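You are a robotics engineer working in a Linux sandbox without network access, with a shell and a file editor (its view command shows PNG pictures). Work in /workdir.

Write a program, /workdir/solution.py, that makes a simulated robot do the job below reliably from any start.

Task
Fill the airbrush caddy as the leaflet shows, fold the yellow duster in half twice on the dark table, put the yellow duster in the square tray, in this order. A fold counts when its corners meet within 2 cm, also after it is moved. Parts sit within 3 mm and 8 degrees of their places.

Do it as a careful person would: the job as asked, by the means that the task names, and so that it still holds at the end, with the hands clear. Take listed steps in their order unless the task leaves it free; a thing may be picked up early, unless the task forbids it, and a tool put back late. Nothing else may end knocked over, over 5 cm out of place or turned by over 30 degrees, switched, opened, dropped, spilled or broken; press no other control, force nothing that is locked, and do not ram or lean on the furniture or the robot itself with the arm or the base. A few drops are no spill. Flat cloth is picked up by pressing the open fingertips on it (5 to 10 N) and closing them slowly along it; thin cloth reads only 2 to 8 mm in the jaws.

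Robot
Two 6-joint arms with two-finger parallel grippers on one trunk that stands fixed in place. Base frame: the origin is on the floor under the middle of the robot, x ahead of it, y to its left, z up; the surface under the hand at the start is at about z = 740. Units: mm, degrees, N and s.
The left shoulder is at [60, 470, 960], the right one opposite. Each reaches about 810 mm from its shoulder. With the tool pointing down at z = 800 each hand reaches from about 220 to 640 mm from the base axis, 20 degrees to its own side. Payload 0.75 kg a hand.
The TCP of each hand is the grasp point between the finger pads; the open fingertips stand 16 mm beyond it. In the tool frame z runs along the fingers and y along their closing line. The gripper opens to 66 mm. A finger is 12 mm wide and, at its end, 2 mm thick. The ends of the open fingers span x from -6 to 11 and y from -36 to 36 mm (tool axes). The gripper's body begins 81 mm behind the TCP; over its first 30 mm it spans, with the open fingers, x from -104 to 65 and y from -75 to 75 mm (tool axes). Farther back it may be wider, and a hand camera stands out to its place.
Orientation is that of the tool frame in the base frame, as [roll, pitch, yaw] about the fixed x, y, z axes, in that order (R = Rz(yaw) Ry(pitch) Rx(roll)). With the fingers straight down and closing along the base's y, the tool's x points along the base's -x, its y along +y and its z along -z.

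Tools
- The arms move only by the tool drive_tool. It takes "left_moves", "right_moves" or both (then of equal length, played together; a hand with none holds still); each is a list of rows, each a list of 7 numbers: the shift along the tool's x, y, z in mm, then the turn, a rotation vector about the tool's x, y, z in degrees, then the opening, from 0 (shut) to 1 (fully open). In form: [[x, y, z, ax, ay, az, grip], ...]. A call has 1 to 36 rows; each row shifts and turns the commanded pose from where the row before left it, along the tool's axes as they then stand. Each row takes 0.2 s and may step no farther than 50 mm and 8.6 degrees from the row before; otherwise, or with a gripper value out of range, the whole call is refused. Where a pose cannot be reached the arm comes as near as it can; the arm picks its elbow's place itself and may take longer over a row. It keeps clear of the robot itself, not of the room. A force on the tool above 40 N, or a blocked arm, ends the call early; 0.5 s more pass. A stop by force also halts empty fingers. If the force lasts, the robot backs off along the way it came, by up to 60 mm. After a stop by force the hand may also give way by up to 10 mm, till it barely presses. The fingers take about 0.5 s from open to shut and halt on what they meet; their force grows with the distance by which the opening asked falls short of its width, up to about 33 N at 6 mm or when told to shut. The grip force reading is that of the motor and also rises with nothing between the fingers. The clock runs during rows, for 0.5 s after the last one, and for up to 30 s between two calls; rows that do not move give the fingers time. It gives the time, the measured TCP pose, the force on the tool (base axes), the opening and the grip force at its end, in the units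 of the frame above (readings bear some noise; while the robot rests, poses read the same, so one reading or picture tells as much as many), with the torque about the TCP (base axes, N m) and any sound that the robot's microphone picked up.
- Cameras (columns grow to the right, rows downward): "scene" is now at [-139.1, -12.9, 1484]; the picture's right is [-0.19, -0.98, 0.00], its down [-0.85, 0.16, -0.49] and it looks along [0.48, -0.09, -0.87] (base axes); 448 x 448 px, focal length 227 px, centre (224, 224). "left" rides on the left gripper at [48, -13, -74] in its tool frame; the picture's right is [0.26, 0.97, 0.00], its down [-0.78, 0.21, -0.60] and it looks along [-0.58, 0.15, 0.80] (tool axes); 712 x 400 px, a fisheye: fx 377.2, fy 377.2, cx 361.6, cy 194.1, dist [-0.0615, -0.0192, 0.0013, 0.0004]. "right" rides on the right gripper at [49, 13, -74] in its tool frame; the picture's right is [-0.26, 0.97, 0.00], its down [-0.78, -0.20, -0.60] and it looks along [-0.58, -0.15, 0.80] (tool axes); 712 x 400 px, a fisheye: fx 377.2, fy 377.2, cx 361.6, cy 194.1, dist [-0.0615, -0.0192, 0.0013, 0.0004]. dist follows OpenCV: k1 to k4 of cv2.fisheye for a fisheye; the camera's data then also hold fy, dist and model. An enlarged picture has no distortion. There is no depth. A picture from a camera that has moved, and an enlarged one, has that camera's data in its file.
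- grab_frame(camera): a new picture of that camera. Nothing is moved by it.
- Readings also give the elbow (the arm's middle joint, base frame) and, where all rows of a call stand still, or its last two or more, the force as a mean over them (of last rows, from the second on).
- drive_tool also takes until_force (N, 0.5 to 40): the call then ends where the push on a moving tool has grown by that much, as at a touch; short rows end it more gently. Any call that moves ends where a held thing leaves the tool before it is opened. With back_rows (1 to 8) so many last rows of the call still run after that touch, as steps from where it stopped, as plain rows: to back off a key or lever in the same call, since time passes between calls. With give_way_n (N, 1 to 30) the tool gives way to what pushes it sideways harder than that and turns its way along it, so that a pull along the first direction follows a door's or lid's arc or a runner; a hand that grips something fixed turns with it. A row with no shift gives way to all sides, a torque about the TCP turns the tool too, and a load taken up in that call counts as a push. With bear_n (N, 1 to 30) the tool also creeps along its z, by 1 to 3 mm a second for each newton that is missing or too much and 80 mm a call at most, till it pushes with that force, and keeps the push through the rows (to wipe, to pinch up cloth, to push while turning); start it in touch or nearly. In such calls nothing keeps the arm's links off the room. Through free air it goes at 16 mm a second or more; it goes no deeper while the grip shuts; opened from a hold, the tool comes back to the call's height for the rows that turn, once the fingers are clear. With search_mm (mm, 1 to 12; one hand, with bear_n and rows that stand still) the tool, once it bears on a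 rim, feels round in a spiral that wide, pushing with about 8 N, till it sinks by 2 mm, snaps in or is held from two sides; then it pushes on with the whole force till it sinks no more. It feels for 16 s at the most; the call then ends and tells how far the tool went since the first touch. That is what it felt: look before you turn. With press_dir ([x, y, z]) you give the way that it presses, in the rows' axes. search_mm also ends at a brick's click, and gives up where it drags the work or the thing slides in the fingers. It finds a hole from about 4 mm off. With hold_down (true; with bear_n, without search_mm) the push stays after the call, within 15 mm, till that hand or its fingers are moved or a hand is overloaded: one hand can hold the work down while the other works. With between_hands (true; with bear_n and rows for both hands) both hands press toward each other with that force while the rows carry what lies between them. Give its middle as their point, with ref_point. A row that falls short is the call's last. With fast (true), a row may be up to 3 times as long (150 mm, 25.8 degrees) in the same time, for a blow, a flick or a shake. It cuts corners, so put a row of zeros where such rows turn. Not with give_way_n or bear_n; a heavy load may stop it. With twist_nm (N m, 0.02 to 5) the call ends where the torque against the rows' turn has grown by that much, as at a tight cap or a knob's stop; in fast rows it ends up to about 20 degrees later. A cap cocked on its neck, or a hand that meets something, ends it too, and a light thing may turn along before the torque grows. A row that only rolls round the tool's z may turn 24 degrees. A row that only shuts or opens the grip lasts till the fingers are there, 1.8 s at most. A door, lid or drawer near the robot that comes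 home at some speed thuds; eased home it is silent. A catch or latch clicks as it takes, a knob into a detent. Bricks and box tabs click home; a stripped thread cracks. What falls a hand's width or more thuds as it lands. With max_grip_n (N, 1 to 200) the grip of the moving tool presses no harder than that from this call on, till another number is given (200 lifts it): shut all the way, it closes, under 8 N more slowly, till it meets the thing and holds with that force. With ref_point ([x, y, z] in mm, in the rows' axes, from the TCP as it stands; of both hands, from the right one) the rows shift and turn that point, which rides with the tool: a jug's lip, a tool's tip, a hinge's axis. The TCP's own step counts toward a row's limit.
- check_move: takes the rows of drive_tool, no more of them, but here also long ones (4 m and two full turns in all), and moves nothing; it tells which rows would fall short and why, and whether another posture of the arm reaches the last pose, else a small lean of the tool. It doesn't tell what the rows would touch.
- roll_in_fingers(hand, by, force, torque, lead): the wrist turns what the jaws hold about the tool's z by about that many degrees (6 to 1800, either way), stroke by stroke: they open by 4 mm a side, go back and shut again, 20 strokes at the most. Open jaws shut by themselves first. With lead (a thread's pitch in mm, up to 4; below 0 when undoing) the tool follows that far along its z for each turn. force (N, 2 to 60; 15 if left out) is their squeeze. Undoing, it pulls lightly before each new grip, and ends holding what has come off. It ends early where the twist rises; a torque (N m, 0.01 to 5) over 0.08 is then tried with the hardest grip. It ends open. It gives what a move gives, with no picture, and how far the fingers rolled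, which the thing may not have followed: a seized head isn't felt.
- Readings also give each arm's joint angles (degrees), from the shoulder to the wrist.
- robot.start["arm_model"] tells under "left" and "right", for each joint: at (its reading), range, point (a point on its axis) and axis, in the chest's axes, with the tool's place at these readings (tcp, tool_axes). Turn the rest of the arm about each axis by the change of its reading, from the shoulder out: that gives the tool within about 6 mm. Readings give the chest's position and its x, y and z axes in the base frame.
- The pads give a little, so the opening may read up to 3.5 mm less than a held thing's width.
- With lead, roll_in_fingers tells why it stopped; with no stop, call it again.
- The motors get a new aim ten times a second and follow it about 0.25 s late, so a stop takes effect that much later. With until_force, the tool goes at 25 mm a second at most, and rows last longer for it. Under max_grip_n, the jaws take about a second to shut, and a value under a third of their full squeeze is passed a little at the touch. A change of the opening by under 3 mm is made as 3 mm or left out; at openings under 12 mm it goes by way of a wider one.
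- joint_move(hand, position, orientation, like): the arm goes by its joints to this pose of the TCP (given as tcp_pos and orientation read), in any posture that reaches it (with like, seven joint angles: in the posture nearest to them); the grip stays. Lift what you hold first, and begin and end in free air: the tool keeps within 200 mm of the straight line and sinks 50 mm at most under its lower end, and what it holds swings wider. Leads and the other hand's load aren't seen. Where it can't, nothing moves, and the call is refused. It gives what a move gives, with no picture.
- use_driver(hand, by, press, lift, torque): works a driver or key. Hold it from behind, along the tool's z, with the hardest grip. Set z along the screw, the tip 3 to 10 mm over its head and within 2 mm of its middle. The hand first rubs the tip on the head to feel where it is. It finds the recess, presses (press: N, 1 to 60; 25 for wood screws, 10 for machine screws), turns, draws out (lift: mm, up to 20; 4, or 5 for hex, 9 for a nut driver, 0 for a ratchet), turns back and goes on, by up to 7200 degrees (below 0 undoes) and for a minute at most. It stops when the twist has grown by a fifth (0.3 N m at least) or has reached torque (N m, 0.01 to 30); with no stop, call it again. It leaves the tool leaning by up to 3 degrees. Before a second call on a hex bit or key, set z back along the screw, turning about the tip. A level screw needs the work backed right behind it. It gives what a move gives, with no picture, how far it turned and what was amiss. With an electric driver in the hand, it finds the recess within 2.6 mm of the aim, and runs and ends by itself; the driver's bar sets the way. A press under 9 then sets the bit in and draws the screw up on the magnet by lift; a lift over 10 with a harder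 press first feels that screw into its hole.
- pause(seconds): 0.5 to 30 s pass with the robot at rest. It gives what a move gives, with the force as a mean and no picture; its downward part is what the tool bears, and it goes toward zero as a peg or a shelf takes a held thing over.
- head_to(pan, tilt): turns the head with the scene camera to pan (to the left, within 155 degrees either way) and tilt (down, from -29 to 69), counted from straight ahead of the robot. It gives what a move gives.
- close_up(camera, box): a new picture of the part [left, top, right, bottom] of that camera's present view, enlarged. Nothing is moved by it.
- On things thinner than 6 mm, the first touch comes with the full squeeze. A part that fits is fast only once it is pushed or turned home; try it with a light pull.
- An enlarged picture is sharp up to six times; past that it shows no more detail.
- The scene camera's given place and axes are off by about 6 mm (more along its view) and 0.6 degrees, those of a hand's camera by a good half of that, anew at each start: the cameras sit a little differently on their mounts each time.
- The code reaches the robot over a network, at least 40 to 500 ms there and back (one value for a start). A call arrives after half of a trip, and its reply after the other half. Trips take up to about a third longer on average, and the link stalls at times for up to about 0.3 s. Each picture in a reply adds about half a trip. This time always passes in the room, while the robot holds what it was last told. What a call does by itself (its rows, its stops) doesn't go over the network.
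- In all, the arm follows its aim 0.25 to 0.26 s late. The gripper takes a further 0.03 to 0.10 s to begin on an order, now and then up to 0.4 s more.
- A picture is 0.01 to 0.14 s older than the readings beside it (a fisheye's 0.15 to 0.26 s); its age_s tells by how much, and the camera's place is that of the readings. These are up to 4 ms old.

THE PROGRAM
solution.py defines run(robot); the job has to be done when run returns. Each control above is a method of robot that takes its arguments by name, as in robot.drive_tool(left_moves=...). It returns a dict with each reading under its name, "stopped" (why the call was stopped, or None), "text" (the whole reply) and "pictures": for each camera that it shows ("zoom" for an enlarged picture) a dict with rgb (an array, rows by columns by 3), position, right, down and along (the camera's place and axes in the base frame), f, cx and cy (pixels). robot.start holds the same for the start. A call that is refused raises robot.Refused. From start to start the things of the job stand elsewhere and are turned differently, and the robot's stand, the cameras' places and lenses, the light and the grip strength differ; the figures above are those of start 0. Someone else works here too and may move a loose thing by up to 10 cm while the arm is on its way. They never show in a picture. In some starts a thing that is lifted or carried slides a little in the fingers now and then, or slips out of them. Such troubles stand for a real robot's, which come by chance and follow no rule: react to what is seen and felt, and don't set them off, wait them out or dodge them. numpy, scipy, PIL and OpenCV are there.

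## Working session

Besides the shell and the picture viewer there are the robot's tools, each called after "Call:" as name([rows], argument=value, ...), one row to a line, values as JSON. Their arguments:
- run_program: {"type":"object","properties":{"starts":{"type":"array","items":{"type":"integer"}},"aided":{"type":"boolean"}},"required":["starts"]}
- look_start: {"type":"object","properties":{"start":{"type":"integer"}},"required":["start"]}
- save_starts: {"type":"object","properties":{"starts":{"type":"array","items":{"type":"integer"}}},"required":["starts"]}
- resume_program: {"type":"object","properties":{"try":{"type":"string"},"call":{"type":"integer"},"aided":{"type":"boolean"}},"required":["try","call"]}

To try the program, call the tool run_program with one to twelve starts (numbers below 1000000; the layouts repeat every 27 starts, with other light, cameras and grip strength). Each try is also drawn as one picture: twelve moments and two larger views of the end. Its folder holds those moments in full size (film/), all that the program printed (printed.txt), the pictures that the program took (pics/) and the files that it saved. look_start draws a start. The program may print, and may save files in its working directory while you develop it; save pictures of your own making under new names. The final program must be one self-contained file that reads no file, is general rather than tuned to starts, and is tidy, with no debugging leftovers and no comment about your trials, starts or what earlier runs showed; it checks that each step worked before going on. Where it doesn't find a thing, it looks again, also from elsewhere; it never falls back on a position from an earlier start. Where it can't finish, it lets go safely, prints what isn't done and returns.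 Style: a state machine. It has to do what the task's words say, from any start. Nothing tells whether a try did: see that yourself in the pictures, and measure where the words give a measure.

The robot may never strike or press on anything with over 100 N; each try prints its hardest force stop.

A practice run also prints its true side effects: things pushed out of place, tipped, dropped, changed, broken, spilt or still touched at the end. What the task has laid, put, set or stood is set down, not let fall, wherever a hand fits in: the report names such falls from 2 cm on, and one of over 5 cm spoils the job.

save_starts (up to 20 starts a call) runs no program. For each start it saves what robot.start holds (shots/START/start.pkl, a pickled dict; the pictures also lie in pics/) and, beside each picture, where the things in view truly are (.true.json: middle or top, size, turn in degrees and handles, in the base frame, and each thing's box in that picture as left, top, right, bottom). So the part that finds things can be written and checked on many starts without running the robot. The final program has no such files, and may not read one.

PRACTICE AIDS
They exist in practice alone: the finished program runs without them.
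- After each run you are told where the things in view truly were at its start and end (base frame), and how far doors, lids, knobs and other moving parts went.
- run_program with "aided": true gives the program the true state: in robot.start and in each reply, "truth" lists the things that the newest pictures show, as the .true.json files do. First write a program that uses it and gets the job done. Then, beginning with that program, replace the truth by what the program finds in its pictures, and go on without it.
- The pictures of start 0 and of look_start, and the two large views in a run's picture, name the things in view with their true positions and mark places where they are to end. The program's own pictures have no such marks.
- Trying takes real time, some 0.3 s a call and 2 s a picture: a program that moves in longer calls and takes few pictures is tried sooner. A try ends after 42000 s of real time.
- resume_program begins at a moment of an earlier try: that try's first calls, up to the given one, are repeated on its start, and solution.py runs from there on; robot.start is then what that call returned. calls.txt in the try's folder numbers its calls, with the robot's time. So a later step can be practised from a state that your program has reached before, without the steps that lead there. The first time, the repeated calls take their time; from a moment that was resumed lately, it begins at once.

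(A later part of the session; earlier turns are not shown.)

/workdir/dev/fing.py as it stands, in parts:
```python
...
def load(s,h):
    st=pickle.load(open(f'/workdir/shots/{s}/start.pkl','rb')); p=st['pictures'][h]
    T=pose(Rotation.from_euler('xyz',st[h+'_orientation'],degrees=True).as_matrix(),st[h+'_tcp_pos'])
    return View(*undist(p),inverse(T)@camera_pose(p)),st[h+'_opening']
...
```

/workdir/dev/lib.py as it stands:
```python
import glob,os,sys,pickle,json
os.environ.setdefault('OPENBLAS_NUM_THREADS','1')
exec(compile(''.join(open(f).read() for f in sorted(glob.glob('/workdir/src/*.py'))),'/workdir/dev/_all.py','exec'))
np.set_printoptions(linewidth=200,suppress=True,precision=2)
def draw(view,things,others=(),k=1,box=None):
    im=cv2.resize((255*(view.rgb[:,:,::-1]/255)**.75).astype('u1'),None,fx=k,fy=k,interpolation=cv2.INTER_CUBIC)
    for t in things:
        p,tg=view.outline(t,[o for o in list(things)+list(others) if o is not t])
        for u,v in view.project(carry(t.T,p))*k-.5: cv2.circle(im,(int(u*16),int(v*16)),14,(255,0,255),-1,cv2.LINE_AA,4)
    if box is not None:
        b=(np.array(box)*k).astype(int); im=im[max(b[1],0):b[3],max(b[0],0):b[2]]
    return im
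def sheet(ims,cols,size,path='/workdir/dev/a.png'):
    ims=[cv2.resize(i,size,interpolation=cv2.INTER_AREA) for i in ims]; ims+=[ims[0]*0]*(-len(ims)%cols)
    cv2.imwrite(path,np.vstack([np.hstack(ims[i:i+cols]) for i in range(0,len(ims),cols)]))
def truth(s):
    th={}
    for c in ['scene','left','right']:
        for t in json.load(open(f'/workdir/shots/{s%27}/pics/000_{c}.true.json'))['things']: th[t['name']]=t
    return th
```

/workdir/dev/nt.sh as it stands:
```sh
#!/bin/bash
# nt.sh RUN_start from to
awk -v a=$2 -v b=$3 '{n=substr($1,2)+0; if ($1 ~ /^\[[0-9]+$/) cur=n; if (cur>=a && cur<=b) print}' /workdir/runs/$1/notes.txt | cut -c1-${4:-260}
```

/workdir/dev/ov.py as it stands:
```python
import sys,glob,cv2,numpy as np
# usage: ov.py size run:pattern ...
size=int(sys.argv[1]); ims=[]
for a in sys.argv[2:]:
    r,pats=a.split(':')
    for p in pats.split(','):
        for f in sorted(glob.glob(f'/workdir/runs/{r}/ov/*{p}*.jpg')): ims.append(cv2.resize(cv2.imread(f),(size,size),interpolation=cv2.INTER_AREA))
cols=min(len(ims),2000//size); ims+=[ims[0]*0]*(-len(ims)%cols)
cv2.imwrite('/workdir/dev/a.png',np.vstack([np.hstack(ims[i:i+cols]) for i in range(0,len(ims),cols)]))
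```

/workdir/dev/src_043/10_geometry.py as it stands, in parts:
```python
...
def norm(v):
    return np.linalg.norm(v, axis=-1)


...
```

```bash
cd /workdir/dev; ls *.py | tr '\n' ' '; echo; sed -n 1,80p drv/util.py; cat ../shots/0/pics/*scene*.true.json | head -c 1500
```

```text
70_cloth_019.py 70_cloth_020.py 70_cloth_021.py an1.py an10.py an11.py an12.py an13.py an14.py an15.py an16.py an17.py an18.py an19.py an2.py an20.py an21.py an22.py an23.py an24.py an25.py an26.py an27.py an28.py an29.py an3.py an30.py an31.py an32.py an33.py an4.py an5.py an6.py an7.py an8.py an9.py ba.py base.py build.py cs.py data.py dry6.py dry7.py dry8.py dry_cloth.py e1.py e2.py e28.py e3.py e30.py e31.py e4.py ed.py fake.py fing.py fing2.py fing3.py flip1.py flip2.py flip3.py fr1.py fr2.py fr3.py fr4.py g1.py g2.py g3.py hooks.py jl.py jl2.py jl3.py k1.py k2.py kin.py lib.py lint.py mont.py mos.py old_cloth_c6.py old_cloth_corner_over.py old_cloth_drape.py onduster.py ov.py pl1.py pl2.py prof.py prof2.py prof3.py pt.py rect.py replay.py rp1.py rp2.py sub.py sum.py t1.py t2.py t3.py t4.py t5.py t6.py 

def dump(rgb, tag):
    _state['n'] += 1; os.makedirs('ov', exist_ok=True); name = f"{_state['calls']:03d}_{_state['n']:03d}"
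    im = rgb[:, :, ::-1].copy(); cv2.putText(im, name + ' ' + tag, (5, 22), 0, .6, (0, 255, 0), 2); cv2.imwrite(f'ov/{name}_c_{tag.replace(" ", "_")}.jpg', im)
def tell(r, tag):
    d = truth_things(r).get('yellow duster')
    if d:
        c = np.array(d['own_corners'])
        note('TRUTH', tag, str(c.astype(int).tolist()), d.get('lies_open'), d.get('top_z'), 'pairs', norm(c[0] - c[3]), norm(c[1] - c[2]), 'all', norm(c[:, None] - c).max())
def handsnap(arm, tag, points=None):
    v = arm.look(frame_at(carry(arm.T, (0, 0, 16)), 55) if points is None else points); dump(v.rgb, tag); return v
def cloth_look(job, tag):
    view = job.look_over(job.world.duster.middle - 100 * Y); tell(_last[0], tag)
    pickle.dump(dict(rgb=view.rgb, f=view.f, centre=view.centre, T=view.T, balance=view.balance), open(f'{tag}.pkl', 'wb'))
    job.world.duster = d = Cloth(view); note('cloth', d.corners[:, :2].ravel(), d.area, d.whole)
    dump(job.head.glance(frame_at(d.middle, 140)).rgb, tag); return view
_last = [None]; _job = [None]; _call2 = Link.call
def _keep(self, c, **k):
    _last[0] = r = _call2(self, c, **k); return r
Link.call = _keep
def snap(job, tag, half=160):
    dump(job.head.glance(frame_at((job.world.tray.middle if 'tray' in _state else job.world.duster.middle) + 40 * Z - 20 * X, half)).rgb, tag); tell(_last[0], tag)
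def wall(tag): note('WALL', tag, time.strftime('%H:%M:%S'))
def clear_duster(robot):
    wall('start'); job = Job(robot); job.survey(); d = job.world.duster
    hull = cv2.convexHull(np.float32(d.outline[:, :2]))
    on = [n for n, p in job.world.parts.items() if cv2.pointPolygonTest(hull, tuple(map(float, p.middle[:2])), True) > -38]
    note('ON', str(on))
    Job.waiting = property(lambda self: [n for n in self.PARTS if n in on and n not in self.placed and self.failures[n] < 4])
    job.run(job.fill); cloth_look(job, 'cleared')
    job.alone(job.arms[0]); calibrate_over_duster(job.world, job.arms[0], 2); job.alone(job.arms[1])
    return job

def quiet(f):
    import traceback
    try: f()
    except Exception as e: note('CRASH', traceback.format_exc()[-700:])
{"time_s": 0.0, "things": [{"name": "airbrush", "centre": [317.0, 130.0, 756.0], "size": [150.0, 38.0, 13.0], "yaw": -90.0, "tilt": 0, "foot_top_z": [750.0, 763.0], "box": [140, 219, 181, 232]}, {"name": "red paint bottle", "centre": [449.0, 233.0, 781.0], "size": [24.0, 24.0, 62.0], "yaw": 158.0, "tilt": 0, "foot_top_z": [750.0, 812.0], "box": [126, 192, 137, 204]}, {"name": "yellow paint bottle", "centre": [312.0, -1.0, 781.0], "size": [24.0, 24.0, 62.0], "yaw": 14.0, "tilt": 0, "foot_top_z": [750.0, 812.0], "box": [192, 212, 200, 225]}, {"name": "blue paint bottle", "centre": [399.0, -141.0, 772.0], "size": [24.0, 24.0, 62.0], "yaw": 3.0, "tilt": 0, "foot_top_z": [741.0, 803.0], "box": [226, 189, 232, 202]}, {"name": "green paint bottle", "centre": [458.0, 307.0, 771.0], "size": [24.0, 24.0, 62.0], "yaw": -106.0, "tilt": 0, "foot_top_z": [740.0, 802.0], "box": [107, 194, 118, 207]}, {"name": "cleaner bottle", "centre": [391.0, 164.0, 784.0], "size": [30.0, 30.0, 68.0], "yaw": -75.0, "tilt": 0, "foot_top_z": [750.0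, 818.0], "box": [144, 200, 155, 215]}, {"name": "large colour cup", "centre": [366.0, 322.0, 753.0], "size": [26.0, 26.0, 30.0], "yaw": -6.0, "tilt": 90, "foot_top_z": [735.0, 771.0], "box": [104, 219, 114, 227]}, {"name": "small colour cup", "centre": [342.0, 232.0, 763.0], "size": [17.0, 17.0, 27.0], "yaw": 159.0, "tilt": 0, "foot_top_z": [750.0, 777.0], "box": [129, 220, 136, 227]}, {"name": "moisture trap", "centre": [533.0, -3.0, 772.0], "size": [21.0, 21.0,
```

```bash
cd /workdir/dev; cat > an34.py <<'EOF'
import json,glob,numpy as np,os
seen={}
for d in sorted(glob.glob('/workdir/shots/*'),key=lambda d:int(os.path.basename(d))):
    n=int(os.path.basename(d))
    for f in glob.glob(d+'/pics/*scene*.true.json'):
        T={t['name']:t for t in json.load(open(f))['things']}
        c=[t for k,t in T.items() if 'caddy' in k]
        for k,t in T.items():
            if k!='airbrush' and 3<t.get('tilt',0)<80:
                seen.setdefault((n%27,k),[]).append((t['tilt'],t['centre'],np.subtract(t['centre'],c[0]['centre']).round().tolist() if c else None,t.get('foot_top_z')))
for k,v in sorted(seen.items()): print(k,len(v),v[0], [x[0] for x in v])
print(len(glob.glob('/workdir/shots/*')))
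EOF
python an34.py; cat replay.py | head -60; cat drv/c11.py
```

```text
(3, 'cleaner bottle') 1 (5, [342.0, -49.0, 775.0], None, [740.0, 810.0]) [5]
(3, 'large colour cup') 1 (23, [475.0, 307.0, 758.0], None, [738.0, 779.0]) [23]
(4, 'blue paint bottle') 1 (5, [423.0, 69.0, 772.0], None, [740.0, 804.0]) [5]
(8, 'large colour cup') 1 (25, [609.0, 507.0, 759.0], None, [738.0, 780.0]) [25]
27
"""Replay recorded runs through their own program, state by state."""
import pickle, os, glob, sys, types
import numpy as np
class End(Exception): pass
class Robot:
    class Refused(Exception): pass
    def __init__(s, calls, n):
        s.calls, s.n = calls, n
        s.start = next((c[2] for c in calls[:n][::-1] if 'left_tcp_pos' in c[2]), {})
    def __getattr__(s, name):
        def f(**k):
            if s.n >= len(s.calls) or s.calls[s.n][0] != name: raise End(f'{s.n} {name}')
            s.n += 1; s.last = s.calls[s.n - 1][2]; return s.last
        return f
def load_calls(run):
    L = []
    with open(f'/workdir/runs/{run}/calls.pkl', 'rb') as f:
        try:
            while 1: L.append(pickle.load(f))
        except EOFError: pass
    return L
def module(run):
    src = open(f'/workdir/runs/{run}/solution.py').read()
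    m = types.ModuleType('m'); exec(compile(src, run, 'exec'), m.__dict__)
    m.note = lambda *a: None; m.search = m._search; m.Link.call = m._call; m.Finder.find = m._find; m.save_job = lambda *a: None
    return m
def states(run):
    import re
    out = {}
    for l in open(f'/workdir/runs/{run}/notes.txt'):
        g = re.match(r'\[(\d+) \d+s\] STATE (\w+)', l)
        if g: out[int(g[1])] = g[2]
    return out
def truth(reply):
    t = reply.get('truth') or []
    return {x['name']: x for x in (t['things'] if isinstance(t, dict) else t)}

def mark(view, tag, points):
    im = view.rgb.copy()
    for k, (u, v) in enumerate(view.project(np.array(points))): cv2.circle(im, (int(np.clip(u, -99, 9999)), int(np.clip(v, -99, 9999))), 5, [(0, 255, 255), (255, 0, 255), (255, 0, 0), (255, 0, 0)][k], 2)
    dump(im, f'{_stage[0]} {tag}')
def probe(tag, arms=(), extra=None, size=85):
    job = _job[0]; tag = f'{_stage[0]} {tag}'
    if not arms: dump(job.head.glance(frame_at(at_height(np.mean([tips(a) for a in job.arms if not a.parked] or [job.world.duster.middle], 0), 60), 170)).rgb, tag)
    for arm in arms: dump(arm.look(frame_at(at_height(tips(arm), 5), size)).rgb, tag)
    record(job, tag, extra)
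def record(job, tag, extra=None):
    tell(_last[0], tag); d = truth_things(_last[0]).get('yellow duster')
    with open('et.pkl', 'ab') as f: pickle.dump(dict(tag=tag, c=d and np.array(d['own_corners']) + getattr(job, 'offset', 0), top=d and d.get('top_z'), tips=np.array([tips(a) for a in job.arms]), T=[a.T for a in job.arms], jaws=[a.opening for a in job.arms], P={}, extra=extra), f)
def seen(job, view):
    d = job.world.duster; tag = {0: 'flat', 1: 'half', 2: 'quarter', None: 'rumpled'}[d.folds]
    if norm(d.middle - job.world.tray.middle) < 80: tag = 'stowed'
    t = truth_things(_last[0]).get('yellow duster')
    if d.folds == 0 and t: job.offset = (d.corners.mean(0) - np.mean(t['own_corners'], 0)) * (1, 1, 0)
    pickle.dump(dict(rgb=view.rgb, f=view.f, centre=view.centre, T=view.T, balance=view.balance), open(f"{tag}_{_state['calls']}.pkl", 'wb'))
    note('cloth', tag, d.corners[:, :2].ravel(), d.size, d.area, d.whole, 'tray', job.world.tray.middle); record(job, tag); wall(tag)
    dump(job.head.glance(frame_at(d.middle, 150)).rgb, tag); _stage[0] = str((d.folds or 0) + 1)
def on_duster(job):
    d = job.world and job.world.duster
    if not d: return []
    hull = cv2.convexHull(np.float32(d.outline[:, :2]))
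    return [n for n, p in job.world.parts.items() if cv2.pointPolygonTest(hull, tuple(map(float, p.middle[:2])), True) > -38]
_t0 = time.time(); _n = [0, 0]
def cloth_only():
    Job.review = lambda self: self.see_duster
    Job.waiting = property(lambda self: [n for n in self.PARTS if n not in self.placed and self.failures[n] < 4 and (n in on_duster(self) or any(a.held and a.held.name == n for a in self.arms))])
def run(robot):
    wall('start'); n = _n[0] = int(os.getcwd().split('start')[-1].split('_')[0]) if 'start' in os.getcwd() else 0
    resumed = robot.start['time_s'] > 5
    if 3000 <= n < 4000: Job.see_duster = lambda self: self.finish
    elif 4000 <= n < 20000: cloth_only()
    variant(n)
    if resumed:
        import glob
        t = robot.start['time_s']; best = None
        for d in sorted(glob.glob(f'/workdir/runs/0*_start{n}')):
            if d == os.getcwd() or not os.path.exists(d + '/notes.txt'): continue
            for m in re.finditer(r'\[(\d+) (\d+)s\] STATE (\w+)', open(d + '/notes.txt').read()):
                if abs(int(m[2]) - t) < 6 and best is None and m[3] != 'see_duster': best = (f'{d}/jobs/{m[1]}.pkl', m[3])
        note('RESUME', str(best), t); job = _job[0] = load_job(robot, best[0]); _last[0] = robot.start; _stage[0] = str(job.world.duster.folds + 1)
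        record(job, ['flat', 'half', 'quarter'][job.world.duster.folds]); quiet(lambda: job.run(getattr(job, best[1])))
    else:
        job = _job[0] = Job(robot); quiet(lambda: job.run(job.survey))
    wall('end')
```

```bash
cd /workdir/dev; cat > an35.py <<'EOF'
import sys,glob,re,numpy as np
num=lambda s:[float(x) for x in re.findall(r'-?\d+\.?\d*(?:e-?\d+)?',s)]
n=0
for run in sys.argv[1:]:
    for f in sorted(glob.glob(f'/workdir/runs/{run}_*/notes.txt')):
        seq=[]
        for l in open(f):
            m=re.match(r'\[(\d+) (\d+)s\] (.*)',l)
            if not m: continue
            t=m.group(3).strip()
            if t.startswith('PLAN'):
                g=re.match(r'PLAN (.*?) (left|right) (True|False)',t); name=g.group(1);seq=[];c=m.group(1); lean=np.degrees(np.arccos(-num(t[g.end():])[4]))
            elif t.startswith('in hand'): v=num(t); seq.append('i%.0f/%.2f'%(np.linalg.norm(v[3:6]),v[6]))
            elif t.startswith('over hole'): seq.append('|')
            elif t.startswith('bottom') or t.startswith('entered'): v=num(t); seq.append(t[0]+'%.1f,%.1f'%(v[0],np.hypot(*v[1:3])))
            elif t.startswith('STATE') and seq:
                n+='|' in seq
                if seq.count('|')>1 or sum(s[0]=='b' for s in seq)>1: print(f.split('/')[3].replace('_start',' '),c,name[:9],'%d'%lean,' '.join(seq)[:230])
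                seq=[]
print(n)
EOF
python an35.py 036 037 038 039 040 041 042 043
```

```text
036 4622 40 small col 8 i1/0.72 i0/0.80 | e10.9,1.3 b11.5,4.7 i10/0.80 | e6.4,1.7 b-0.7,0.5
036 4762 37 brass hos 48 i0/0.92 i0/0.94 | e7.3,1.5 b1.6,0.9 b1.0,2.5
037 4932 9 nozzle po 0 i0/0.90 i0/0.83 | e10.7,2.4 b9.9,2.7 i2/0.89 | e7.2,0.9 b-1.0,0.7
038 5256 71 red paint 8 i0/0.90 i0/0.94 | e11.2,2.4 b10.5,4.5 i2/0.90 | e7.0,0.9 b-1.2,0.8
038 5426 9 red paint 30 i0/0.93 i0/0.83 | e10.9,2.0 b9.9,4.7 i1/0.64 | e11.9,1.4 b4.8,4.1 b0.9,4.3
039 5635 42 nozzle po 47 i1/0.94 i1/0.89 | e8.1,1.0 b2.5,1.7 b-1.2,2.1
040 5949 34 brass hos 14 i3/0.66 i1/0.57 | e7.3,2.6 b6.3,2.5 b6.0,2.8 i1/0.59 | e7.0,1.6 b6.1,2.5 b5.7,2.7 i1/0.64 | e6.2,3.3 b5.4,2.6 b5.3,2.5 i2/0.62 | e7.9,2.6 b7.7,2.3 b7.6,2.7 i0/0.59 | e8.2,1.4 b6.2,2.6 b6.1,2.7 i1/0.64 | e7.5,1.4 b7.0,2.1 b6.7,2.4 
040 5949 136 red paint 8 i0/0.90 i0/0.88 | e10.2,1.1 b9.7,2.1 i1/0.89 | e7.8,0.4 b1.5,1.2
040 6010 102 green pai 36 i1/0.89 i0/0.88 | e8.6,1.4 b1.6,1.1 b-1.0,1.4
041 6220 61 brass hos 35 i2/0.79 i1/0.83 | e7.7,0.6 b1.5,1.0 b1.2,1.5
041 6268 9 small col 0 i0/0.71 i0/0.78 | e12.2,2.9 b7.8,6.2 b5.2,8.1 i3/0.63 | e5.7,0.2 b-0.6,1.8
041 6268 94 blue pain 11 i0/0.80 i0/0.82 | e10.8,3.3 b10.7,4.4 i1/0.76 | e6.1,1.3 b-1.0,1.1
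041 6423 39 nozzle po 31 i1/0.74 i3/0.79 | e9.6,0.5 b8.8,2.4 b2.9,9.9
041 6426 9 nozzle po 47 i1/0.87 i0/0.90 | e11.2,4.0 b11.3,6.2 i0/0.84 | e6.4,0.7 b-0.7,1.3
042 6537 9 nozzle po 31 i1/0.81 i2/0.90 | e10.9,0.4 b2.2,1.3 b1.9,3.0
042 6684 9 needle oi 38 i3/0.92 i0/0.88 | e10.2,1.2 b9.8,4.3 i2/0.71 | e9.7,0.8 b-0.1,1.2
043 1705 150 brass hos 8 i5/0.93 i0/0.91 | e13.3,3.6 b12.9,6.8 i1/0.75 | e5.4,1.2 b-0.3,1.2
043 1710 179 brass hos 14 i1/0.59 i1/0.62 | e10.5,0.7 b7.0,5.1 b3.6,4.8
043 1710 344 red paint 8 i0/0.89 i0/0.82 | e13.2,4.4 b11.2,7.0 i0/0.83 | e12.6,2.0 b11.5,7.5 i0/0.86 | e14.2,7.9 b11.2,8.8 i0/0.84 | e7.7,0.4 b-0.7,1.4
043 1744 146 brass hos 16 i0/0.90 i1/0.87 | e8.2,0.4 b2.5,0.8 b-0.7,1.3
043 1773 138 nozzle po 0 i1/0.94 i0/0.91 | e11.0,1.3 b8.2,3.8 b2.8,4.1
043 1773 229 blue pain 0 i0/0.94 i0/0.90 | e11.5,2.7 b10.9,6.7 i0/0.88 | e7.1,0.8 b-0.5,0.3
043 1774 191 brass hos 36 i2/0.76 i0/0.74 | e11.5,0.4 b1.8,2.6 b0.5,3.3
043 1802 103 needle oi 0 i1/0.81 i0/0.88 | e12.5,3.7 b11.9,6.7 i0/0.86 | e12.3,4.6 b4.6,0.9 b0.3,1.1
043 1806 187 brass hos 41 i0/0.84 i0/0.88 | e9.3,2.0 b2.7,0.9 b2.0,2.1
043 1806 298 red paint 8 i0/0.78 i0/0.74 | e11.9,2.0 b11.2,6.9 i0/0.79 | e7.6,0.8 b2.7,1.5 b-0.9,1.7
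043 1810 148 nozzle po 31 i4/0.87 i0/0.90 | e9.5,0.9 b5.5,6.4 b4.4,7.9
043 1810 344 cleaner b 8 i0/0.91 i0/0.91 | e8.2,1.1 b1.5,1.0 b-1.3,1.6
043 1835 164 brass hos 23 i2/0.75 i0/0.70 | e10.1,1.4 b10.1,5.9 i0/0.77 | e8.3,1.1 b0.6,1.1
043 1835 243 blue pain 37 i0/0.80 i0/0.84 | e11.3,3.3 b10.8,8.0 i0/0.81 | e6.9,0.5 b-0.5,1.3
043 1843 212 green pai 23 i1/0.93 i0/0.94 | e10.9,3.9 b3.8,0.5 b-1.1,1.9
305
```

```bash
cd /workdir/dev; ./nt.sh 042_start6773 0 140 200 | grep -v "search \|line \|over hole\|STATE\|calibrate" | cut -c1-170 | head -60; ls ../runs/042_start6773/ov | awk -F_ '$1>=9 && $1<=60' | grep jpg | cut -c1-3 | uniq -c | tr '\n' ' '
```

```text
[0 0s] WALL start 15:44:45
[9 5s] caddy match 0.7914472
[9 5s]   found green paint bottle [355.65 368.65 753.25] [-0.01  1.    0.05] 1.2 [0.76 0.83 0.01] rival 0.71
[9 5s]   found large colour cup [495.68  -0.48 758.05] [0.37 0.01 0.93] 0.93 [0.54 0.87 0.04] rival 0.85
[9 5s]   found airbrush [325.61 176.32 766.03] [0.74 0.03 0.67] 0.77 [0.67 0.54 0.06] rival 0.74
[9 5s] FIND 12 of 12 [] 42 s
[19 74s]   examined large colour cup 1.13 1.0 [501.54  -2.3  753.69  -0.04  -1.     0.06] [501.73   1.12 753.47   0.03   1.    -0.06]
[21 82s]   examined large colour cup 1.03 0.95 [501.54  -2.3  753.69  -0.04  -1.     0.06] [501.73   1.12 753.47   0.03   1.    -0.06]
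[23 93s]   examined large colour cup 1.11 0.9 [501.14  -3.1  753.67  -0.03  -1.     0.06] [501.73   1.12 753.47   0.03   1.    -0.06]
[23 93s] PLAN large colour cup right False 12.4 26.0 [-0.02  0.64 -0.77] [441.91 105.39 750.  ] [ 36.31  59.6   59.46  46.59  46.1  100.34] [ 47.9   64.12  50.02  50.76  
[40 155s]   merit None None [ 5.13 -0.08 -0.04]
[40 155s] TROUBLE fill the large colour cup is not where it was expected
[41 158s] RESULT large colour cup [292.98  86.6 ] True
[49 164s]   found green paint bottle [355.72 368.57 753.21] [-0.02  1.    0.05] 1.17 [0.73 0.83 0.01] rival 0.7
[49 164s]   found airbrush [331.59 175.49 756.4 ] [ 0. -0.  1.] 1.09 [0.76 0.52 0.02] rival 0.91
[49 164s]   found large colour cup [495.7   -0.45 758.07] [0.38 0.01 0.93] 0.92 [0.54 0.86 0.05] rival 0.89
[49 164s] FIND 12 of 12 [] 46 s
[51 201s]   examined large colour cup 1.11 1.07 [501.82  -2.83 753.79  -0.04  -1.     0.07] [502.     0.55 753.52   0.04   1.    -0.07]
[53 209s]   examined large colour cup 1.01 0.98 [501.82  -2.83 753.79  -0.04  -1.     0.07] [502.     0.55 753.52   0.04   1.    -0.07]
[55 219s]   examined large colour cup 1.09 0.99 [501.91  -1.38 753.13   0.04  -1.    -0.02] [502.     0.55 753.52   0.04   1.    -0.07]
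[55 219s] PLAN large colour cup right False 13.07 26.0 [-0.02  0.69 -0.72] [441.91 105.39 750.  ] [35.95 60.45 60.06 52.06 46.02 84.  ] [ 48.38  64.98  48.26  48.18  40.3
[58 238s]   merit None None [ 5.13 -0.08 -0.04]
[58 238s] TROUBLE fill the large colour cup is not where it was expected
[59 241s] RESULT large colour cup [291.19  90.89] True
[67 248s]   found green paint bottle [355.47 368.64 753.47] [-0.02  1.    0.06] 1.19 [0.75 0.83 0.01] rival 0.69
[67 248s]   found airbrush [331.61 175.5  756.36] [ 0. -0.  1.] 1.09 [0.76 0.52 0.02] rival 0.86
[67 248s]   found large colour cup [495.74  -0.35 758.05] [0.37 0.01 0.93] 0.93 [0.54 0.87 0.05] rival 0.89
[67 248s] FIND 12 of 12 [] 42 s
[69 284s]   examined large colour cup 1.1 1.06 [501.44  -2.67 753.72  -0.04  -1.     0.07] [501.62   0.71 753.5    0.04   1.    -0.07]
[71 292s]   examined large colour cup 1.0 0.98 [501.44  -2.67 753.72  -0.04  -1.     0.07] [501.62   0.71 753.5    0.04   1.    -0.07]
[73 302s]   examined large colour cup 1.09 0.99 [501.09  -2.49 753.73  -0.03  -1.     0.06] [501.62   0.71 753.5    0.04   1.    -0.07]
[73 302s] PLAN large colour cup right False 12.94 26.0 [ 0.    0.63 -0.77] [441.91 105.39 750.  ] [37.24 59.45 59.49 44.23 45.46 95.89] [ 48.38  64.98  48.26  48.18  40.3
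[76 319s]   merit None None [ 5.18 -0.08 -0.04]
[76 319s] TROUBLE fill the large colour cup is not where it was expected
[77 322s] RESULT large colour cup [292.39  86.31] True
[85 329s]   found green paint bottle [355.7  368.61 753.31] [-0.02  1.    0.05] 1.17 [0.73 0.83 0.01] rival 0.7
[85 329s]   found airbrush [331.57 175.5  756.45] [ 0. -0.  1.] 1.09 [0.76 0.52 0.02] rival 0.93
[85 329s]   found large colour cup [495.75  -0.4  758.04] [0.37 0.01 0.93] 0.92 [0.54 0.86 0.05] rival 0.88
[85 329s] FIND 12 of 12 [] 42 s
[87 366s]   examined large colour cup 1.08 1.07 [501.9   -2.78 753.79  -0.04  -1.     0.07] [502.08   0.63 753.51   0.04   1.    -0.07]
[89 373s]   examined large colour cup 0.99 0.97 [501.9   -2.78 753.79  -0.04  -1.     0.07] [502.08   0.63 753.51   0.04   1.    -0.07]
[91 383s]   examined large colour cup 1.09 0.95 [501.11  -2.72 753.66  -0.03  -1.     0.06] [502.08   0.63 753.51   0.04   1.    -0.07]
[91 383s] PLAN large colour cup right False 13.2 26.0 [ 0.04  0.58 -0.81] [441.91 105.39 750.  ] [38.28 57.96 60.76 38.05 43.65 99.41] [ 47.71  63.83  52.12  57.31  38.4 
[94 401s]   merit None None [ 5.13 -0.08 -0.04]
[94 401s] TROUBLE fill the large colour cup is not where it was expected
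[95 404s] RESULT red paint bottle [341.63   2.11] True
[103 411s]   found green paint bottle [355.55 368.55 753.3 ] [-0.01  1.    0.05] 1.18 [0.74 0.83 0.01] rival 0.7
[103 411s]   found airbrush [331.56 175.45 756.45] [ 0. -0.  1.] 1.09 [0.77 0.52 0.02] rival 0.87
[103 411s]   found large colour cup [495.72  -0.4  758.02] [0.37 0.01 0.93] 0.93 [0.54 0.87 0.05] rival 0.88
[103 411s] FIND 12 of 12 [] 36 s
[103 411s] PLAN red paint bottle left True 0.12 24.0 [ 0.06 -0.1  -0.99] [602.38 229.03 759.  ] [ 56.47  52.1   59.48   3.02  63.31 -14.53] [22.63 54.29 51.62  2.28 67.5 
[105 448s]   merit 1.41 [0.89 0.89 0.01] [ 5.01 -0.05 -0.03]
[109 452s]   merit 1.42 [0.9  0.82 0.  ] [ 4.91 -0.05 -0.03]
[113 458s] at grasp 3.3 [ 1.26 -1.88  1.94]
[114 461s] closed 22.4 24.0 24.7
[116 465s] in hand [ 0.32 -0.25  6.15  0.31 -0.47 -0.03] 0.87 22.4
[118 467s] in hand [-0.01  0.18  0.07 -0.16  0.03  0.01] 0.87 22.4
[121 473s] entered 7.52 [-0.22 -0.83 -7.52] [ 1.7 -0.9  1.6]
[122 475s] bottom -0.95 [ 0.46 -0.44  0.95] [ 4.8 -1.5  4.3]
[125 479s]   merit 1.26 [0.85 0.84 0.17] [ 5.16 -0.05 -0.03]
      1 009       1 011       1 012       1 014       1 017      20 019      22 021      22 023       1 026       1 027       1 029       1 032       1 035       1 037       1 040       2 049      20 051      22 053      22 055       1 058 
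```

```bash
cd /workdir/dev; python ov.py 400 042_start6773:019_006,021_026,023_050,040_,058_,076_,094_ ; ls ../runs/042_start6773/ov | grep "^040\|^058\|^076\|^094\|^019" | tr '\n' ' '; ./nt.sh 042_start6773 23 41 200 | grep -v "^\[23.*search" | cut -c1-200
```

```text
019_006.jpg 019_007.jpg 019_008.jpg 019_009.jpg 019_010.jpg 019_011.jpg 019_012.jpg 019_013.jpg 019_014.jpg 019_015.jpg 019_016.jpg 019_017.jpg 019_018.jpg 019_019.jpg 019_020.jpg 019_021.jpg 019_022.jpg 019_023.jpg 019_024.jpg 019_025.jpg 040_076.jpg 058_143.jpg 076_210.jpg 094_277.jpg [23 93s]   examined large colour cup 1.11 0.9 [501.14  -3.1  753.67  -0.03  -1.     0.06] [501.73   1.12 753.47   0.03   1.    -0.06]
[23 93s] PLAN large colour cup right False 12.4 26.0 [-0.02  0.64 -0.77] [441.91 105.39 750.  ] [ 36.31  59.6   59.46  46.59  46.1  100.34] [ 47.9   64.12  50.02  50.76  39.28 -75.11]
[26 111s]   search fingertips [-7.02 -4.07  5.91  0.12 -0.01  0.02] 1.0 154
[27 111s]   search caddy [-3.99  1.13 -5.81 -2.69 -2.63  4.9 ] 0.92 872
[27 111s] calibrate right 1 True [ 5.25 -0.08 -0.04] [-0.82 -0.25  0.06  1.65 -0.54  4.22]
[29 121s]   search caddy [ 1.6  -1.19  2.32 -0.09  0.04 -0.16] 0.82 851
[29 121s] calibrate right 2 True [ 5.24 -0.08 -0.04] [-0.63  0.04 -0.56  1.34 -0.34  4.49]
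[32 131s]   search caddy [ 3.13  0.36  0.91 -0.19 -0.44 -0.32] 1.0 816
[32 131s] calibrate right 3 True [ 5.23 -0.08 -0.04] [-0.47  0.21 -0.87  1.46 -0.29  4.59]
[35 141s]   search duster [-2.55  3.35  2.28  0.22  0.22 -0.12] 0.94 172
[37 145s]   search duster [ 0.45  0.23  1.09  0.2   0.02 -0.09] 0.91 140
[40 155s]   search large colour cup [ 7.39  1.32  3.74 -0.45 -0.24 -2.06] 0.4 125
[40 155s]   merit None None [ 5.13 -0.08 -0.04]
[40 155s] TROUBLE fill the large colour cup is not where it was expected
[40 155s] STATE free_hands
[41 158s] RESULT large colour cup [292.98  86.6 ] True
[41 158s] STATE survey
```

View /workdir/dev/a.png

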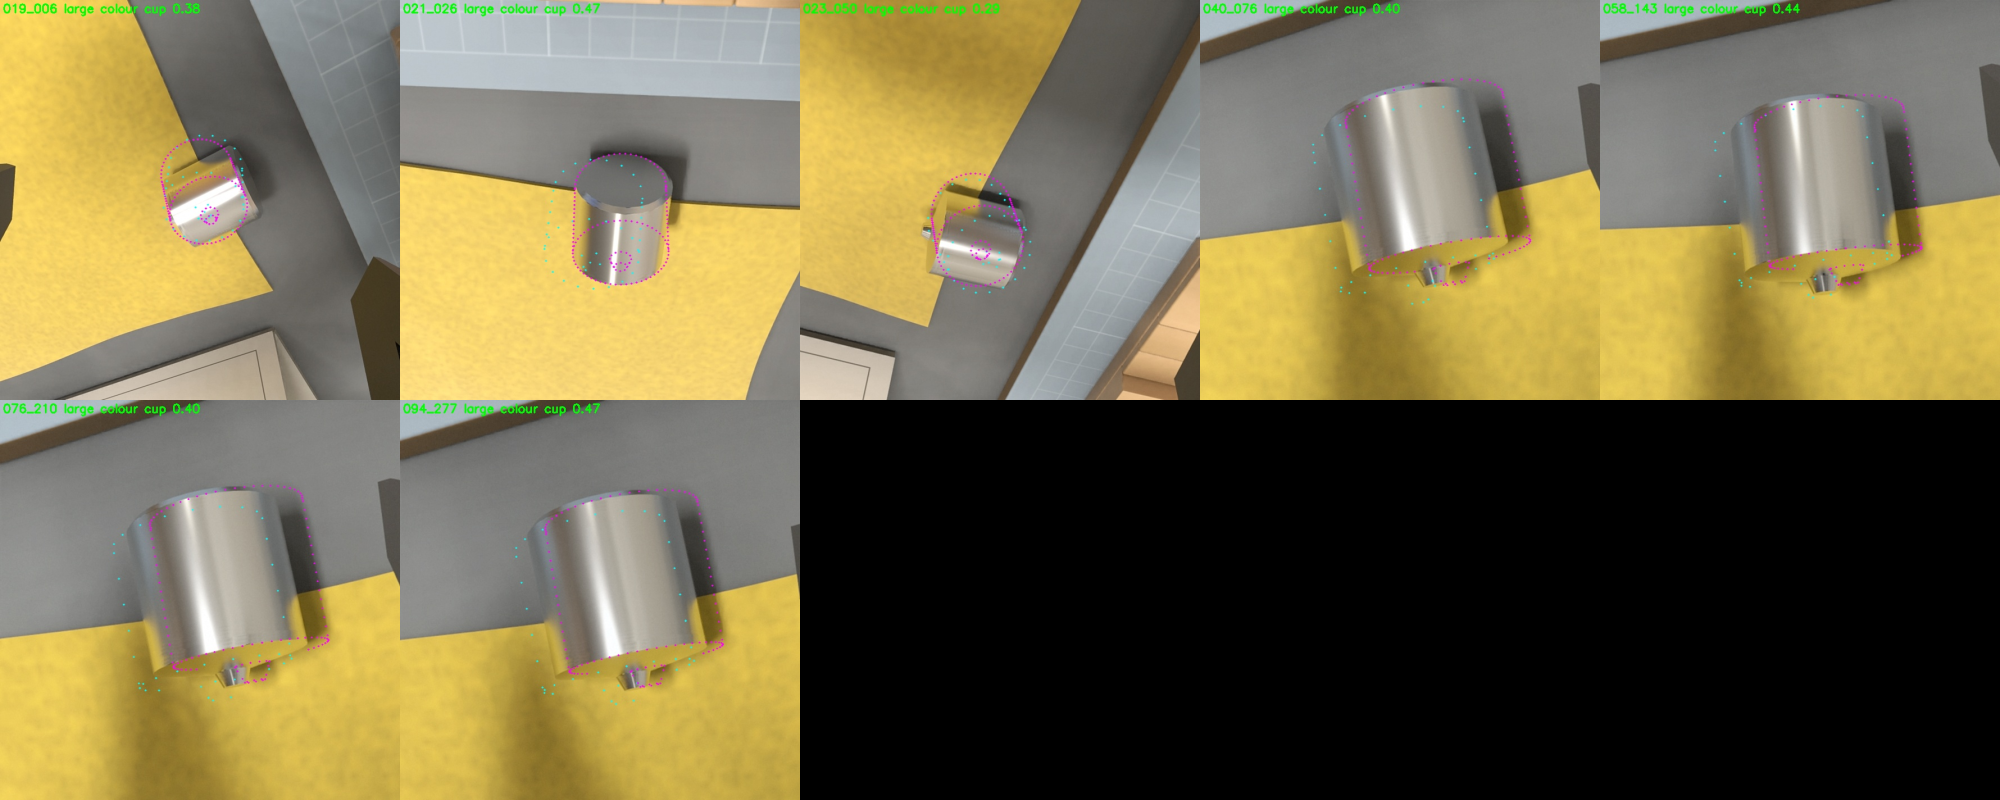

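```bash
cd /workdir/dev; cat hooks.py | head -70; cat rp2.py | head -40; cat build.py
```

```text
# ======================================================== dev hooks
import pickle, time, os
np.set_printoptions(linewidth=200, suppress=True, precision=2)
_LOG = []
_state = {'n': 0, 'calls': 0, 'pics': 0, 't': 0}
def note(*a):
    with open('notes.txt', 'a') as f:
        print(f"[{_state['calls']} {_state['t']:.0f}s]", *[np.round(x, 2) if isinstance(x, (np.ndarray, float, list)) else x for x in a], file=f)
def _overlay(view, thing, T, others, tag):
    im = (255 * (view.rgb[:, :, ::-1] / 255) ** .75).astype('u1').copy()
    for TT, col in ((thing.T, (255, 255, 0)), (T, (255, 0, 255))):
        p, _ = view.outline(thing.at(TT), others)
        for u, v in view.project(carry(TT, p))[::1 if TT is T else 3] - .5: cv2.circle(im, (int(u * 16), int(v * 16)), 18, col, -1, cv2.LINE_AA, 4)
    _state['n'] += 1; os.makedirs('ov', exist_ok=True); name = f"{_state['calls']:03d}_{_state['n']:03d}"
    cv2.putText(im, name + ' ' + tag, (5, 22), 0, .7, (0, 255, 0), 2); cv2.imwrite(f'ov/{name}.jpg', im)
_search = search
def search(thing, view, doubt, others=()):
    f = _search(thing, view, doubt, others)
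    note('  search', thing.name, twist_between(thing.T, f.T), round(f.found, 2), f.count)
    _overlay(view, thing, f.T, others, f'{thing.name} {f.found:.2f}')
    return f
_call = Link.call
def _logged(self, control, **k):
    r = _call(self, control, **k); _state['calls'] += 1; _state['t'] = r.get('time_s', _state['t'])
    if r.get('stopped'): note('STOPPED', r['stopped'])
    if control == 'drive_tool': [note('TEXT', l[:200]) for l in r['text'].split('\n') if any(w in l for w in ('reach', 'heard', 'sound'))]
    with open('calls.pkl', 'ab') as f: pickle.dump((control, k, dict(r)), f)
    return r
Link.call = _logged
def truth_things(reply):
    t = reply.get('truth') or []
    return {x['name']: x for x in (t['things'] if isinstance(t, dict) else t)}

_find = Finder.find
def _find_logged(self, names):
    t0 = time.process_time(); found = _find(self, names); v = self.view
    _state['n'] += 1; name = f"{_state['calls']:03d}_{_state['n']:03d}"; os.makedirs('ov', exist_ok=True)
    pickle.dump(dict(rgb=v.rgb, f=v.f, centre=v.centre, T=v.T, balance=v.balance, hand=v.hand and (v.hand.shape.half * 2 - 1, v.hand.T), caddy=self.world.caddy.T,
                     parts={n: p.T for n, p in self.world.parts.items()}, names=names), open(f'ov/{name}.pkl', 'wb'))
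    im = (255 * (v.rgb[:, :, ::-1] / 255) ** .75).astype('u1').copy()
    for t in found.values():
        for u, w in v.project(carry(t.T, v.outline(t)[0])) - .5: cv2.circle(im, (int(u * 16), int(w * 16)), 14, (255, 0, 255), -1, cv2.LINE_AA, 4)
        rival = max([m for m, o in self.all if o.name == t.name and (norm(o.middle - t.middle) > 8 or angle(o.T[:3, 2], t.T[:3, 2]) > 30)] + [0])
        if len(names) < 3 or not t.plain or t.merit < .9 or rival > t.merit - .1:
            note('  found', t.name, t.middle, t.T[:3, 2], round(t.merit, 2), np.array(t.why), 'rival', round(rival, 2))
    cv2.putText(im, name + ' find', (5, 22), 0, .7, (0, 255, 0), 2); cv2.imwrite(f'ov/{name}.jpg', im)
    note('FIND', len(found), 'of', len(names), str([n for n in names if n not in found]), round(time.process_time() - t0), 's')
    return found
Finder.find = _find_logged
def _freeze(o):
    for k in ('AIRBRUSH', 'CADDY', 'BOARD', 'TRAY'):
        if o is globals()[k]: return ('@', k)
    for k in KIT:
        if o is KIT[k][0]: return ('@kit', k)
    if isinstance(o, (Link, Planner)): return ('@' + type(o).__name__,)
    if globals().get(type(o).__name__) is type(o) and hasattr(o, '__dict__') and not isinstance(o, dict): return ('@obj', type(o).__name__, _freeze(o.__dict__))
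    if type(o) is dict: return {k: _freeze(v) for k, v in o.items()}
    if type(o) is list: return [_freeze(v) for v in o]
    return o
def _thaw(o, link):
    if type(o) is tuple and o and isinstance(o[0], str) and o[0][0] == '@':
        if o[0] == '@': return globals()[o[1]]
        if o[0] == '@kit': return KIT[o[1]][0]
        if o[0] == '@Link': return link
        if o[0] == '@Planner': return None
        x = object.__new__(globals()[o[1]]); x.__dict__.update(_thaw(o[2], link)); return x
    if type(o) is dict: return {k: _thaw(v, link) for k, v in o.items()}
    if type(o) is list: return [_thaw(v, link) for v in o]
import pickle, glob, sys, numpy as np
from lib import *
np.set_printoptions(linewidth=220, suppress=True, precision=1)
rows=[]
for f in sorted(glob.glob(f'cache/rp_{sys.argv[1]}*.pkl')):
    L=pickle.load(open(f,'rb')); cur=None
    for e in L:
        if e['kind']=='note':
            a=e['a']
            if a[0]=='PLAN': cur=dict(run=e['run'],name=a[1],final=a[3],ev=[],errs=[],ent=[],miss=[]); rows.append(cur)
            elif cur is not None:
                if a[0]=='entered': cur['ent'].append(round(float(a[1]),1))
                if a[0]=='over hole': cur['miss'].append(a[1])
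        elif e['truth'] and e['tcaddy']:
            sh=shape_of(e['name']); mid=carry(e['T'],sh.middle)
            off=e['caddy'][:3,3]-np.array([*e['tcaddy']['centre'][:2],750])
            err=mid-off-np.array(e['truth']['centre'])
            loc=(e['cam'][:3,3]-mid); va=angle(loc,e['T'][:3,2]); ax=e['tool'][:3,:3].T@e['T'][:3,2]
            lean=np.degrees(np.arctan2(ax[0],-ax[2]))
            cur['errs'].append((e['kind'],err,va,lean,e['truth']['tilt'],angle(e['T'][:3,2],Z),e['n']))
sel=[r for r in rows if r['final'] and r['name']!='airbrush' and r['ent']]
for r in sel:
    ins=[x for x in r['errs'] if x[0]=='inspect']
    if len(ins)<2: continue
    r['i']=ins[1]
sel=[r for r in sel if 'i' in r]
for r in sorted(sel,key=lambda r:r['i'][3]):
    k,err,va,lean,tt,bt,n=r['i']
    print(r['run'][9:].ljust(5),str(n).ljust(4),r['name'][:14].ljust(14),'lean %4.0f view %3.0f'%(lean,va),'err',err,'tilt',tt,'%.0f'%bt,'miss',r['miss'][0],r['ent'],'' if r['ent'][0]<8.5 else '<<<')
import glob,sys,re
src=''.join(open(f).read() for f in sorted(glob.glob('/workdir/src/*.py')))
if len(sys.argv)>1:
    src+=open('/workdir/dev/hooks.py').read()+''.join(open(f'/workdir/dev/drv/{a}.py').read() for a in sys.argv[1:])
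else:
    src=''.join(l for l in src.splitlines(True) if not l.rstrip().endswith('# dev'))
compile(src,'solution.py','exec'); open('/workdir/solution.py','w').write(src); print(len(src.splitlines()),'lines')
```

```bash
cd /workdir/dev; tail -n +70 hooks.py; grep -h TROUBLE ../runs/03[6-9]_*/notes.txt ../runs/04*/notes.txt | sed 's/.*TROUBLE //' | sort | uniq -c | sort -rn; grep -B3 "not where it was expected" ../runs/03[6-9]_*/notes.txt ../runs/04*/notes.txt | grep "search\|merit" | sed 's/.*runs.//; s/.notes.txt//' | cut -c1-150
```

```text
    if type(o) is list: return [_thaw(v, link) for v in o]
    return o
def save_job(job, tag):
    os.makedirs('jobs', exist_ok=True); pickle.dump((_freeze(job), dict(_state)), open(f"jobs/{_state['calls']}.pkl", 'wb')); note('STATE', tag)
def load_job(robot, path):
    frozen, state = pickle.load(open(path, 'rb')); link = Link(robot); job = _thaw(frozen, link); _state.update(state)
    job.world.__dict__.pop('floors', 0); job.world.set_caddy(job.world.caddy.T); job.planner = Planner(job.world, job.arms); return job
     13 stow a pose is out of reach
      9 fill the brass hose coupler is not where it was seen
      7 fill the nozzle pot is not where it was expected
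      4 fill the large colour cup is not where it was expected
      3 fill the fingers do not get round the red paint bottle
      3 fill the fingers do not get round the nozzle pot
      3 fill the fingers do not get round the blue paint bottle
      2 fill the fingers do not get round the large colour cup
      2 fill the fingers do not get round the brass hose coupler
      2 fill the brass hose coupler has turned in the fingers
      2 fill the airbrush is not where it was expected
      1 fill the small colour cup is not where it was seen
      1 fill the move was stopped: stopped in row 7 (left hand): the held thing left the tool; the commanded pose is now the measured one
      1 fill the move was stopped: stopped in row 6 (left hand): the held thing left the tool; the commanded pose is now the measured one
      1 fill the move was stopped: stopped in row 13 (left hand): the held thing left the tool; the commanded pose is now the measured one
      1 fill the fingers do not get round the needle oil bottle
      1 fill the fingers do not get round the moisture trap
      1 fill the fingers do not get round the cleaner bottle
      1 fill the fingers did not close on the nozzle pot
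      1 fill the brass hose coupler is not where it was expected
      1 fill no way to take the nozzle pot
      1 fill a pose is out of reach
041_start6423-[56 129s]   search nozzle pot [-0.06  0.34 -0.66  0.08 -0.08  1.08] 0.36 106
041_start6423-[56 129s]   merit None None [ 5.31 -0.05 -0.03]
042_start6773-[37 145s]   search duster [ 0.45  0.23  1.09  0.2   0.02 -0.09] 0.91 140
042_start6773-[40 155s]   search large colour cup [ 7.39  1.32  3.74 -0.45 -0.24 -2.06] 0.4 125
042_start6773-[40 155s]   merit None None [ 5.13 -0.08 -0.04]
042_start6773-[58 238s]   search large colour cup [ 7.14  1.64 -2.04  0.11 -0.1  -4.61] 0.44 119
042_start6773-[58 238s]   merit None None [ 5.13 -0.08 -0.04]
042_start6773-[76 319s]   search large colour cup [ 7.34  1.6   0.98  1.39 -0.29 -2.01] 0.4 119
042_start6773-[76 319s]   merit None None [ 5.18 -0.08 -0.04]
042_start6773-[94 401s]   search large colour cup [ 6.1   1.79  1.31  0.83 -0.25 -1.9 ] 0.47 118
042_start6773-[94 401s]   merit None None [ 5.13 -0.08 -0.04]
043_start1773-[23 106s]   search airbrush [ 0.63 -0.22  0.75  0.31 -0.52 -0.47] 0.3 269
043_start1773-[23 106s]   merit None None [ 4.91 -0.04 -0.02]
043_start1806-[172 390s]   search nozzle pot [-0.55 -0.22  0.22  0.66  1.25  0.08] 0.47 111
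043_start1806-[172 390s]   merit None None [ 5.3  -0.06 -0.02]
043_start1810-[185 444s]   search nozzle pot [ 0.57 -0.09 -0.12 -0.05 -0.87  0.04] 0.6 116
043_start1810-[185 444s]   merit 0.42 [0.15 0.72 0.34] [ 4.89 -0.07 -0.02]
043_start1810-[233 608s]   search nozzle pot [ 4.22  0.96  2.73  1.8   0.46 -1.37] 0.5 133
043_start1810-[233 608s]   merit None None [ 5.19 -0.07 -0.02]
043_start1810-[249 662s]   search nozzle pot [ 0.57  0.34 -0.63  1.93  0.49  1.54] 0.44 135
043_start1810-[249 662s]   merit None None [ 5.19 -0.07 -0.02]
043_start1810-[266 727s]   search nozzle pot [ 3.38  2.38  2.63 -1.   -0.44 -3.09] 0.42 133
043_start1810-[266 727s]   merit None None [ 5.29 -0.07 -0.02]
043_start1810-[470 1248s]   search nozzle pot [ 3.89  0.26  3.89 -1.09 -0.25 -2.36] 0.48 117
043_start1810-[470 1248s]   merit None None [ 5.09 -0.07 -0.02]
043_start1835-[21 94s]   search airbrush [14.77 -1.84  0.12  1.22 -1.49 -2.24] 0.26 299
043_start1835-[21 94s]   merit None None [ 4.95 -0.07 -0.02]
043_start1835-[155 411s]   search brass hose coupler [ 0.54  0.16  1.47 -0.95  1.13 -0.01] 0.49 102
043_start1835-[155 411s]   merit None None [ 5.05 -0.07 -0.02]
```

```bash
cd /workdir/dev; python ov.py 400 043_start1773:023_ 043_start1835:021_,155_ 043_start1806:172_ 043_start1810:233_,249_,470_ 041_start6423:056_; for r in 043_start1773:9:24 043_start1835:9:22 043_start1806:160:173; do IFS=: read a b c <<< $r; ./nt.sh $a $b $c 180 | grep -v "search .* \[.*\] .* [0-9]*$\|calibrate\|STATE"; done; grep -h -B1 "stow a pose" ../runs/04[23]*/notes.txt | cut -c1-200
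```

```text
[9 5s] caddy match 0.7899631
[9 5s]   found needle oil bottle [312.61 494.98 771.02] [0. 0. 1.] 1.26 [0.77 0.71 0.01] rival 1.23
[9 5s]   found airbrush [320.39 336.46 756.9 ] [0.03 0.02 1.  ] 1.02 [0.73 0.51 0.04] rival 0.88
[9 5s] FIND 12 of 12 [] 40 s
[19 71s]   found airbrush [320.49 336.81 756.91] [ 0.04 -0.02  1.  ] 0.96 [0.68 0.59 0.13] rival 0.85
[19 71s] FIND 1 of 1 [] 13 s
[19 71s]   examined airbrush 1.02 0.87 [320.14 335.97 758.     0.03  -0.05   1.  ] [319.98 336.1  758.39  -0.05   0.06  -1.  ]
[21 93s]   found airbrush [321.63 336.54 757.07] [-0.06 -0.02  1.  ] 1.08 [0.76 0.53 0.05] rival 0.98
[21 93s] FIND 1 of 1 [] 3 s
[21 93s]   examined airbrush 1.08 0.95 [321.68 337.09 758.15  -0.17  -0.06   0.98] [321.71 337.08 757.91  -0.14   0.03  -0.99]
[21 93s] PLAN airbrush left True 5.38 12.6 [ 0.17  0.06 -0.98] [505.12 347.36 769.  ] [ 32.28  15.15 137.52 -18.96  20.61 -36.62] [ 15.09  36.91  90.38   3.1   51.18 -73.27]
[23 106s]   merit None None [ 4.91 -0.04 -0.02]
[23 106s] TROUBLE fill the airbrush is not where it was expected
[24 108s] RESULT airbrush [183.87  10.39] True
[9 5s] caddy match 0.80066967
[9 5s]   found green paint bottle [483.46 420.06 752.98] [0.   1.   0.04] 1.12 [0.67 0.8  0.01] rival 0.83
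[9 5s]   found airbrush [429.55 222.71 756.53] [ 0.   -0.01  1.  ] 1.05 [0.78 0.48 0.06] rival 0.82
[9 5s] FIND 12 of 12 [] 35 s
[19 71s]   found airbrush [427.07 224.28 760.61] [-0.27 -0.09  0.96] 0.96 [0.7  0.6  0.19] rival 0.81
[19 71s] FIND 1 of 1 [] 14 s
[19 71s]   examined airbrush 1.01 0.63 [426.96 224.31 760.92  -0.29  -0.09   0.95] [427.49 224.19 759.47   0.27   0.1   -0.96]
[19 71s] PLAN airbrush left True 9.49 12.6 [ 0.29  0.09 -0.95] [613.71 232.95 769.  ] [ 36.77  27.7  112.68 -28.44  33.17 -33.46] [ 20.    64.19  36.37  -1.16  80.4  -73.88]
[21 94s]   merit None None [ 4.95 -0.07 -0.02]
[21 94s] TROUBLE fill the airbrush is not where it was expected
[22 96s] RESULT airbrush [187.    17.48] True
[162 372s] at grasp 0.75 [-0.31 -0.53  0.75]
[163 375s] closed 17.7 19.0 31.2
[165 380s] in hand [ 0.16 -0.17 -0.85  0.19 -2.05  0.22] 0.92 17.7
[167 382s] in hand [-0.08  0.   -0.24 -0.02 -0.38 -0.02] 0.83 17.7
[167 382s]   line -0.53 0.09 4.91 [ 0.38  0.86 -0.48 -0.88  0.3   0.98]
[167 382s] over hole 0 -0.53 0.01 4.91 0.74
[168 384s] entered 6.26 [-0.03 -1.03 -6.26] [-5.4  1.9  1.3]
[169 386s] bottom -0.41 [-0.81  0.32  0.41] [-3.4  1.8  3.4]
[172 390s]   merit None None [ 5.3  -0.06 -0.02]
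[172 390s] TROUBLE fill the nozzle pot is not where it was expected
[173 392s] RESULT nozzle pot [0. 0.] False
[209 463s] through [0.   2.08] [-0.81 -0.52 -1.51  6.8 ]
[209 463s] TROUBLE stow a pose is out of reach
--
[438 953s] through [4.   2.08] [-1.42 -1.65 -1.3   6.7 ]
[438 953s] TROUBLE stow a pose is out of reach
```

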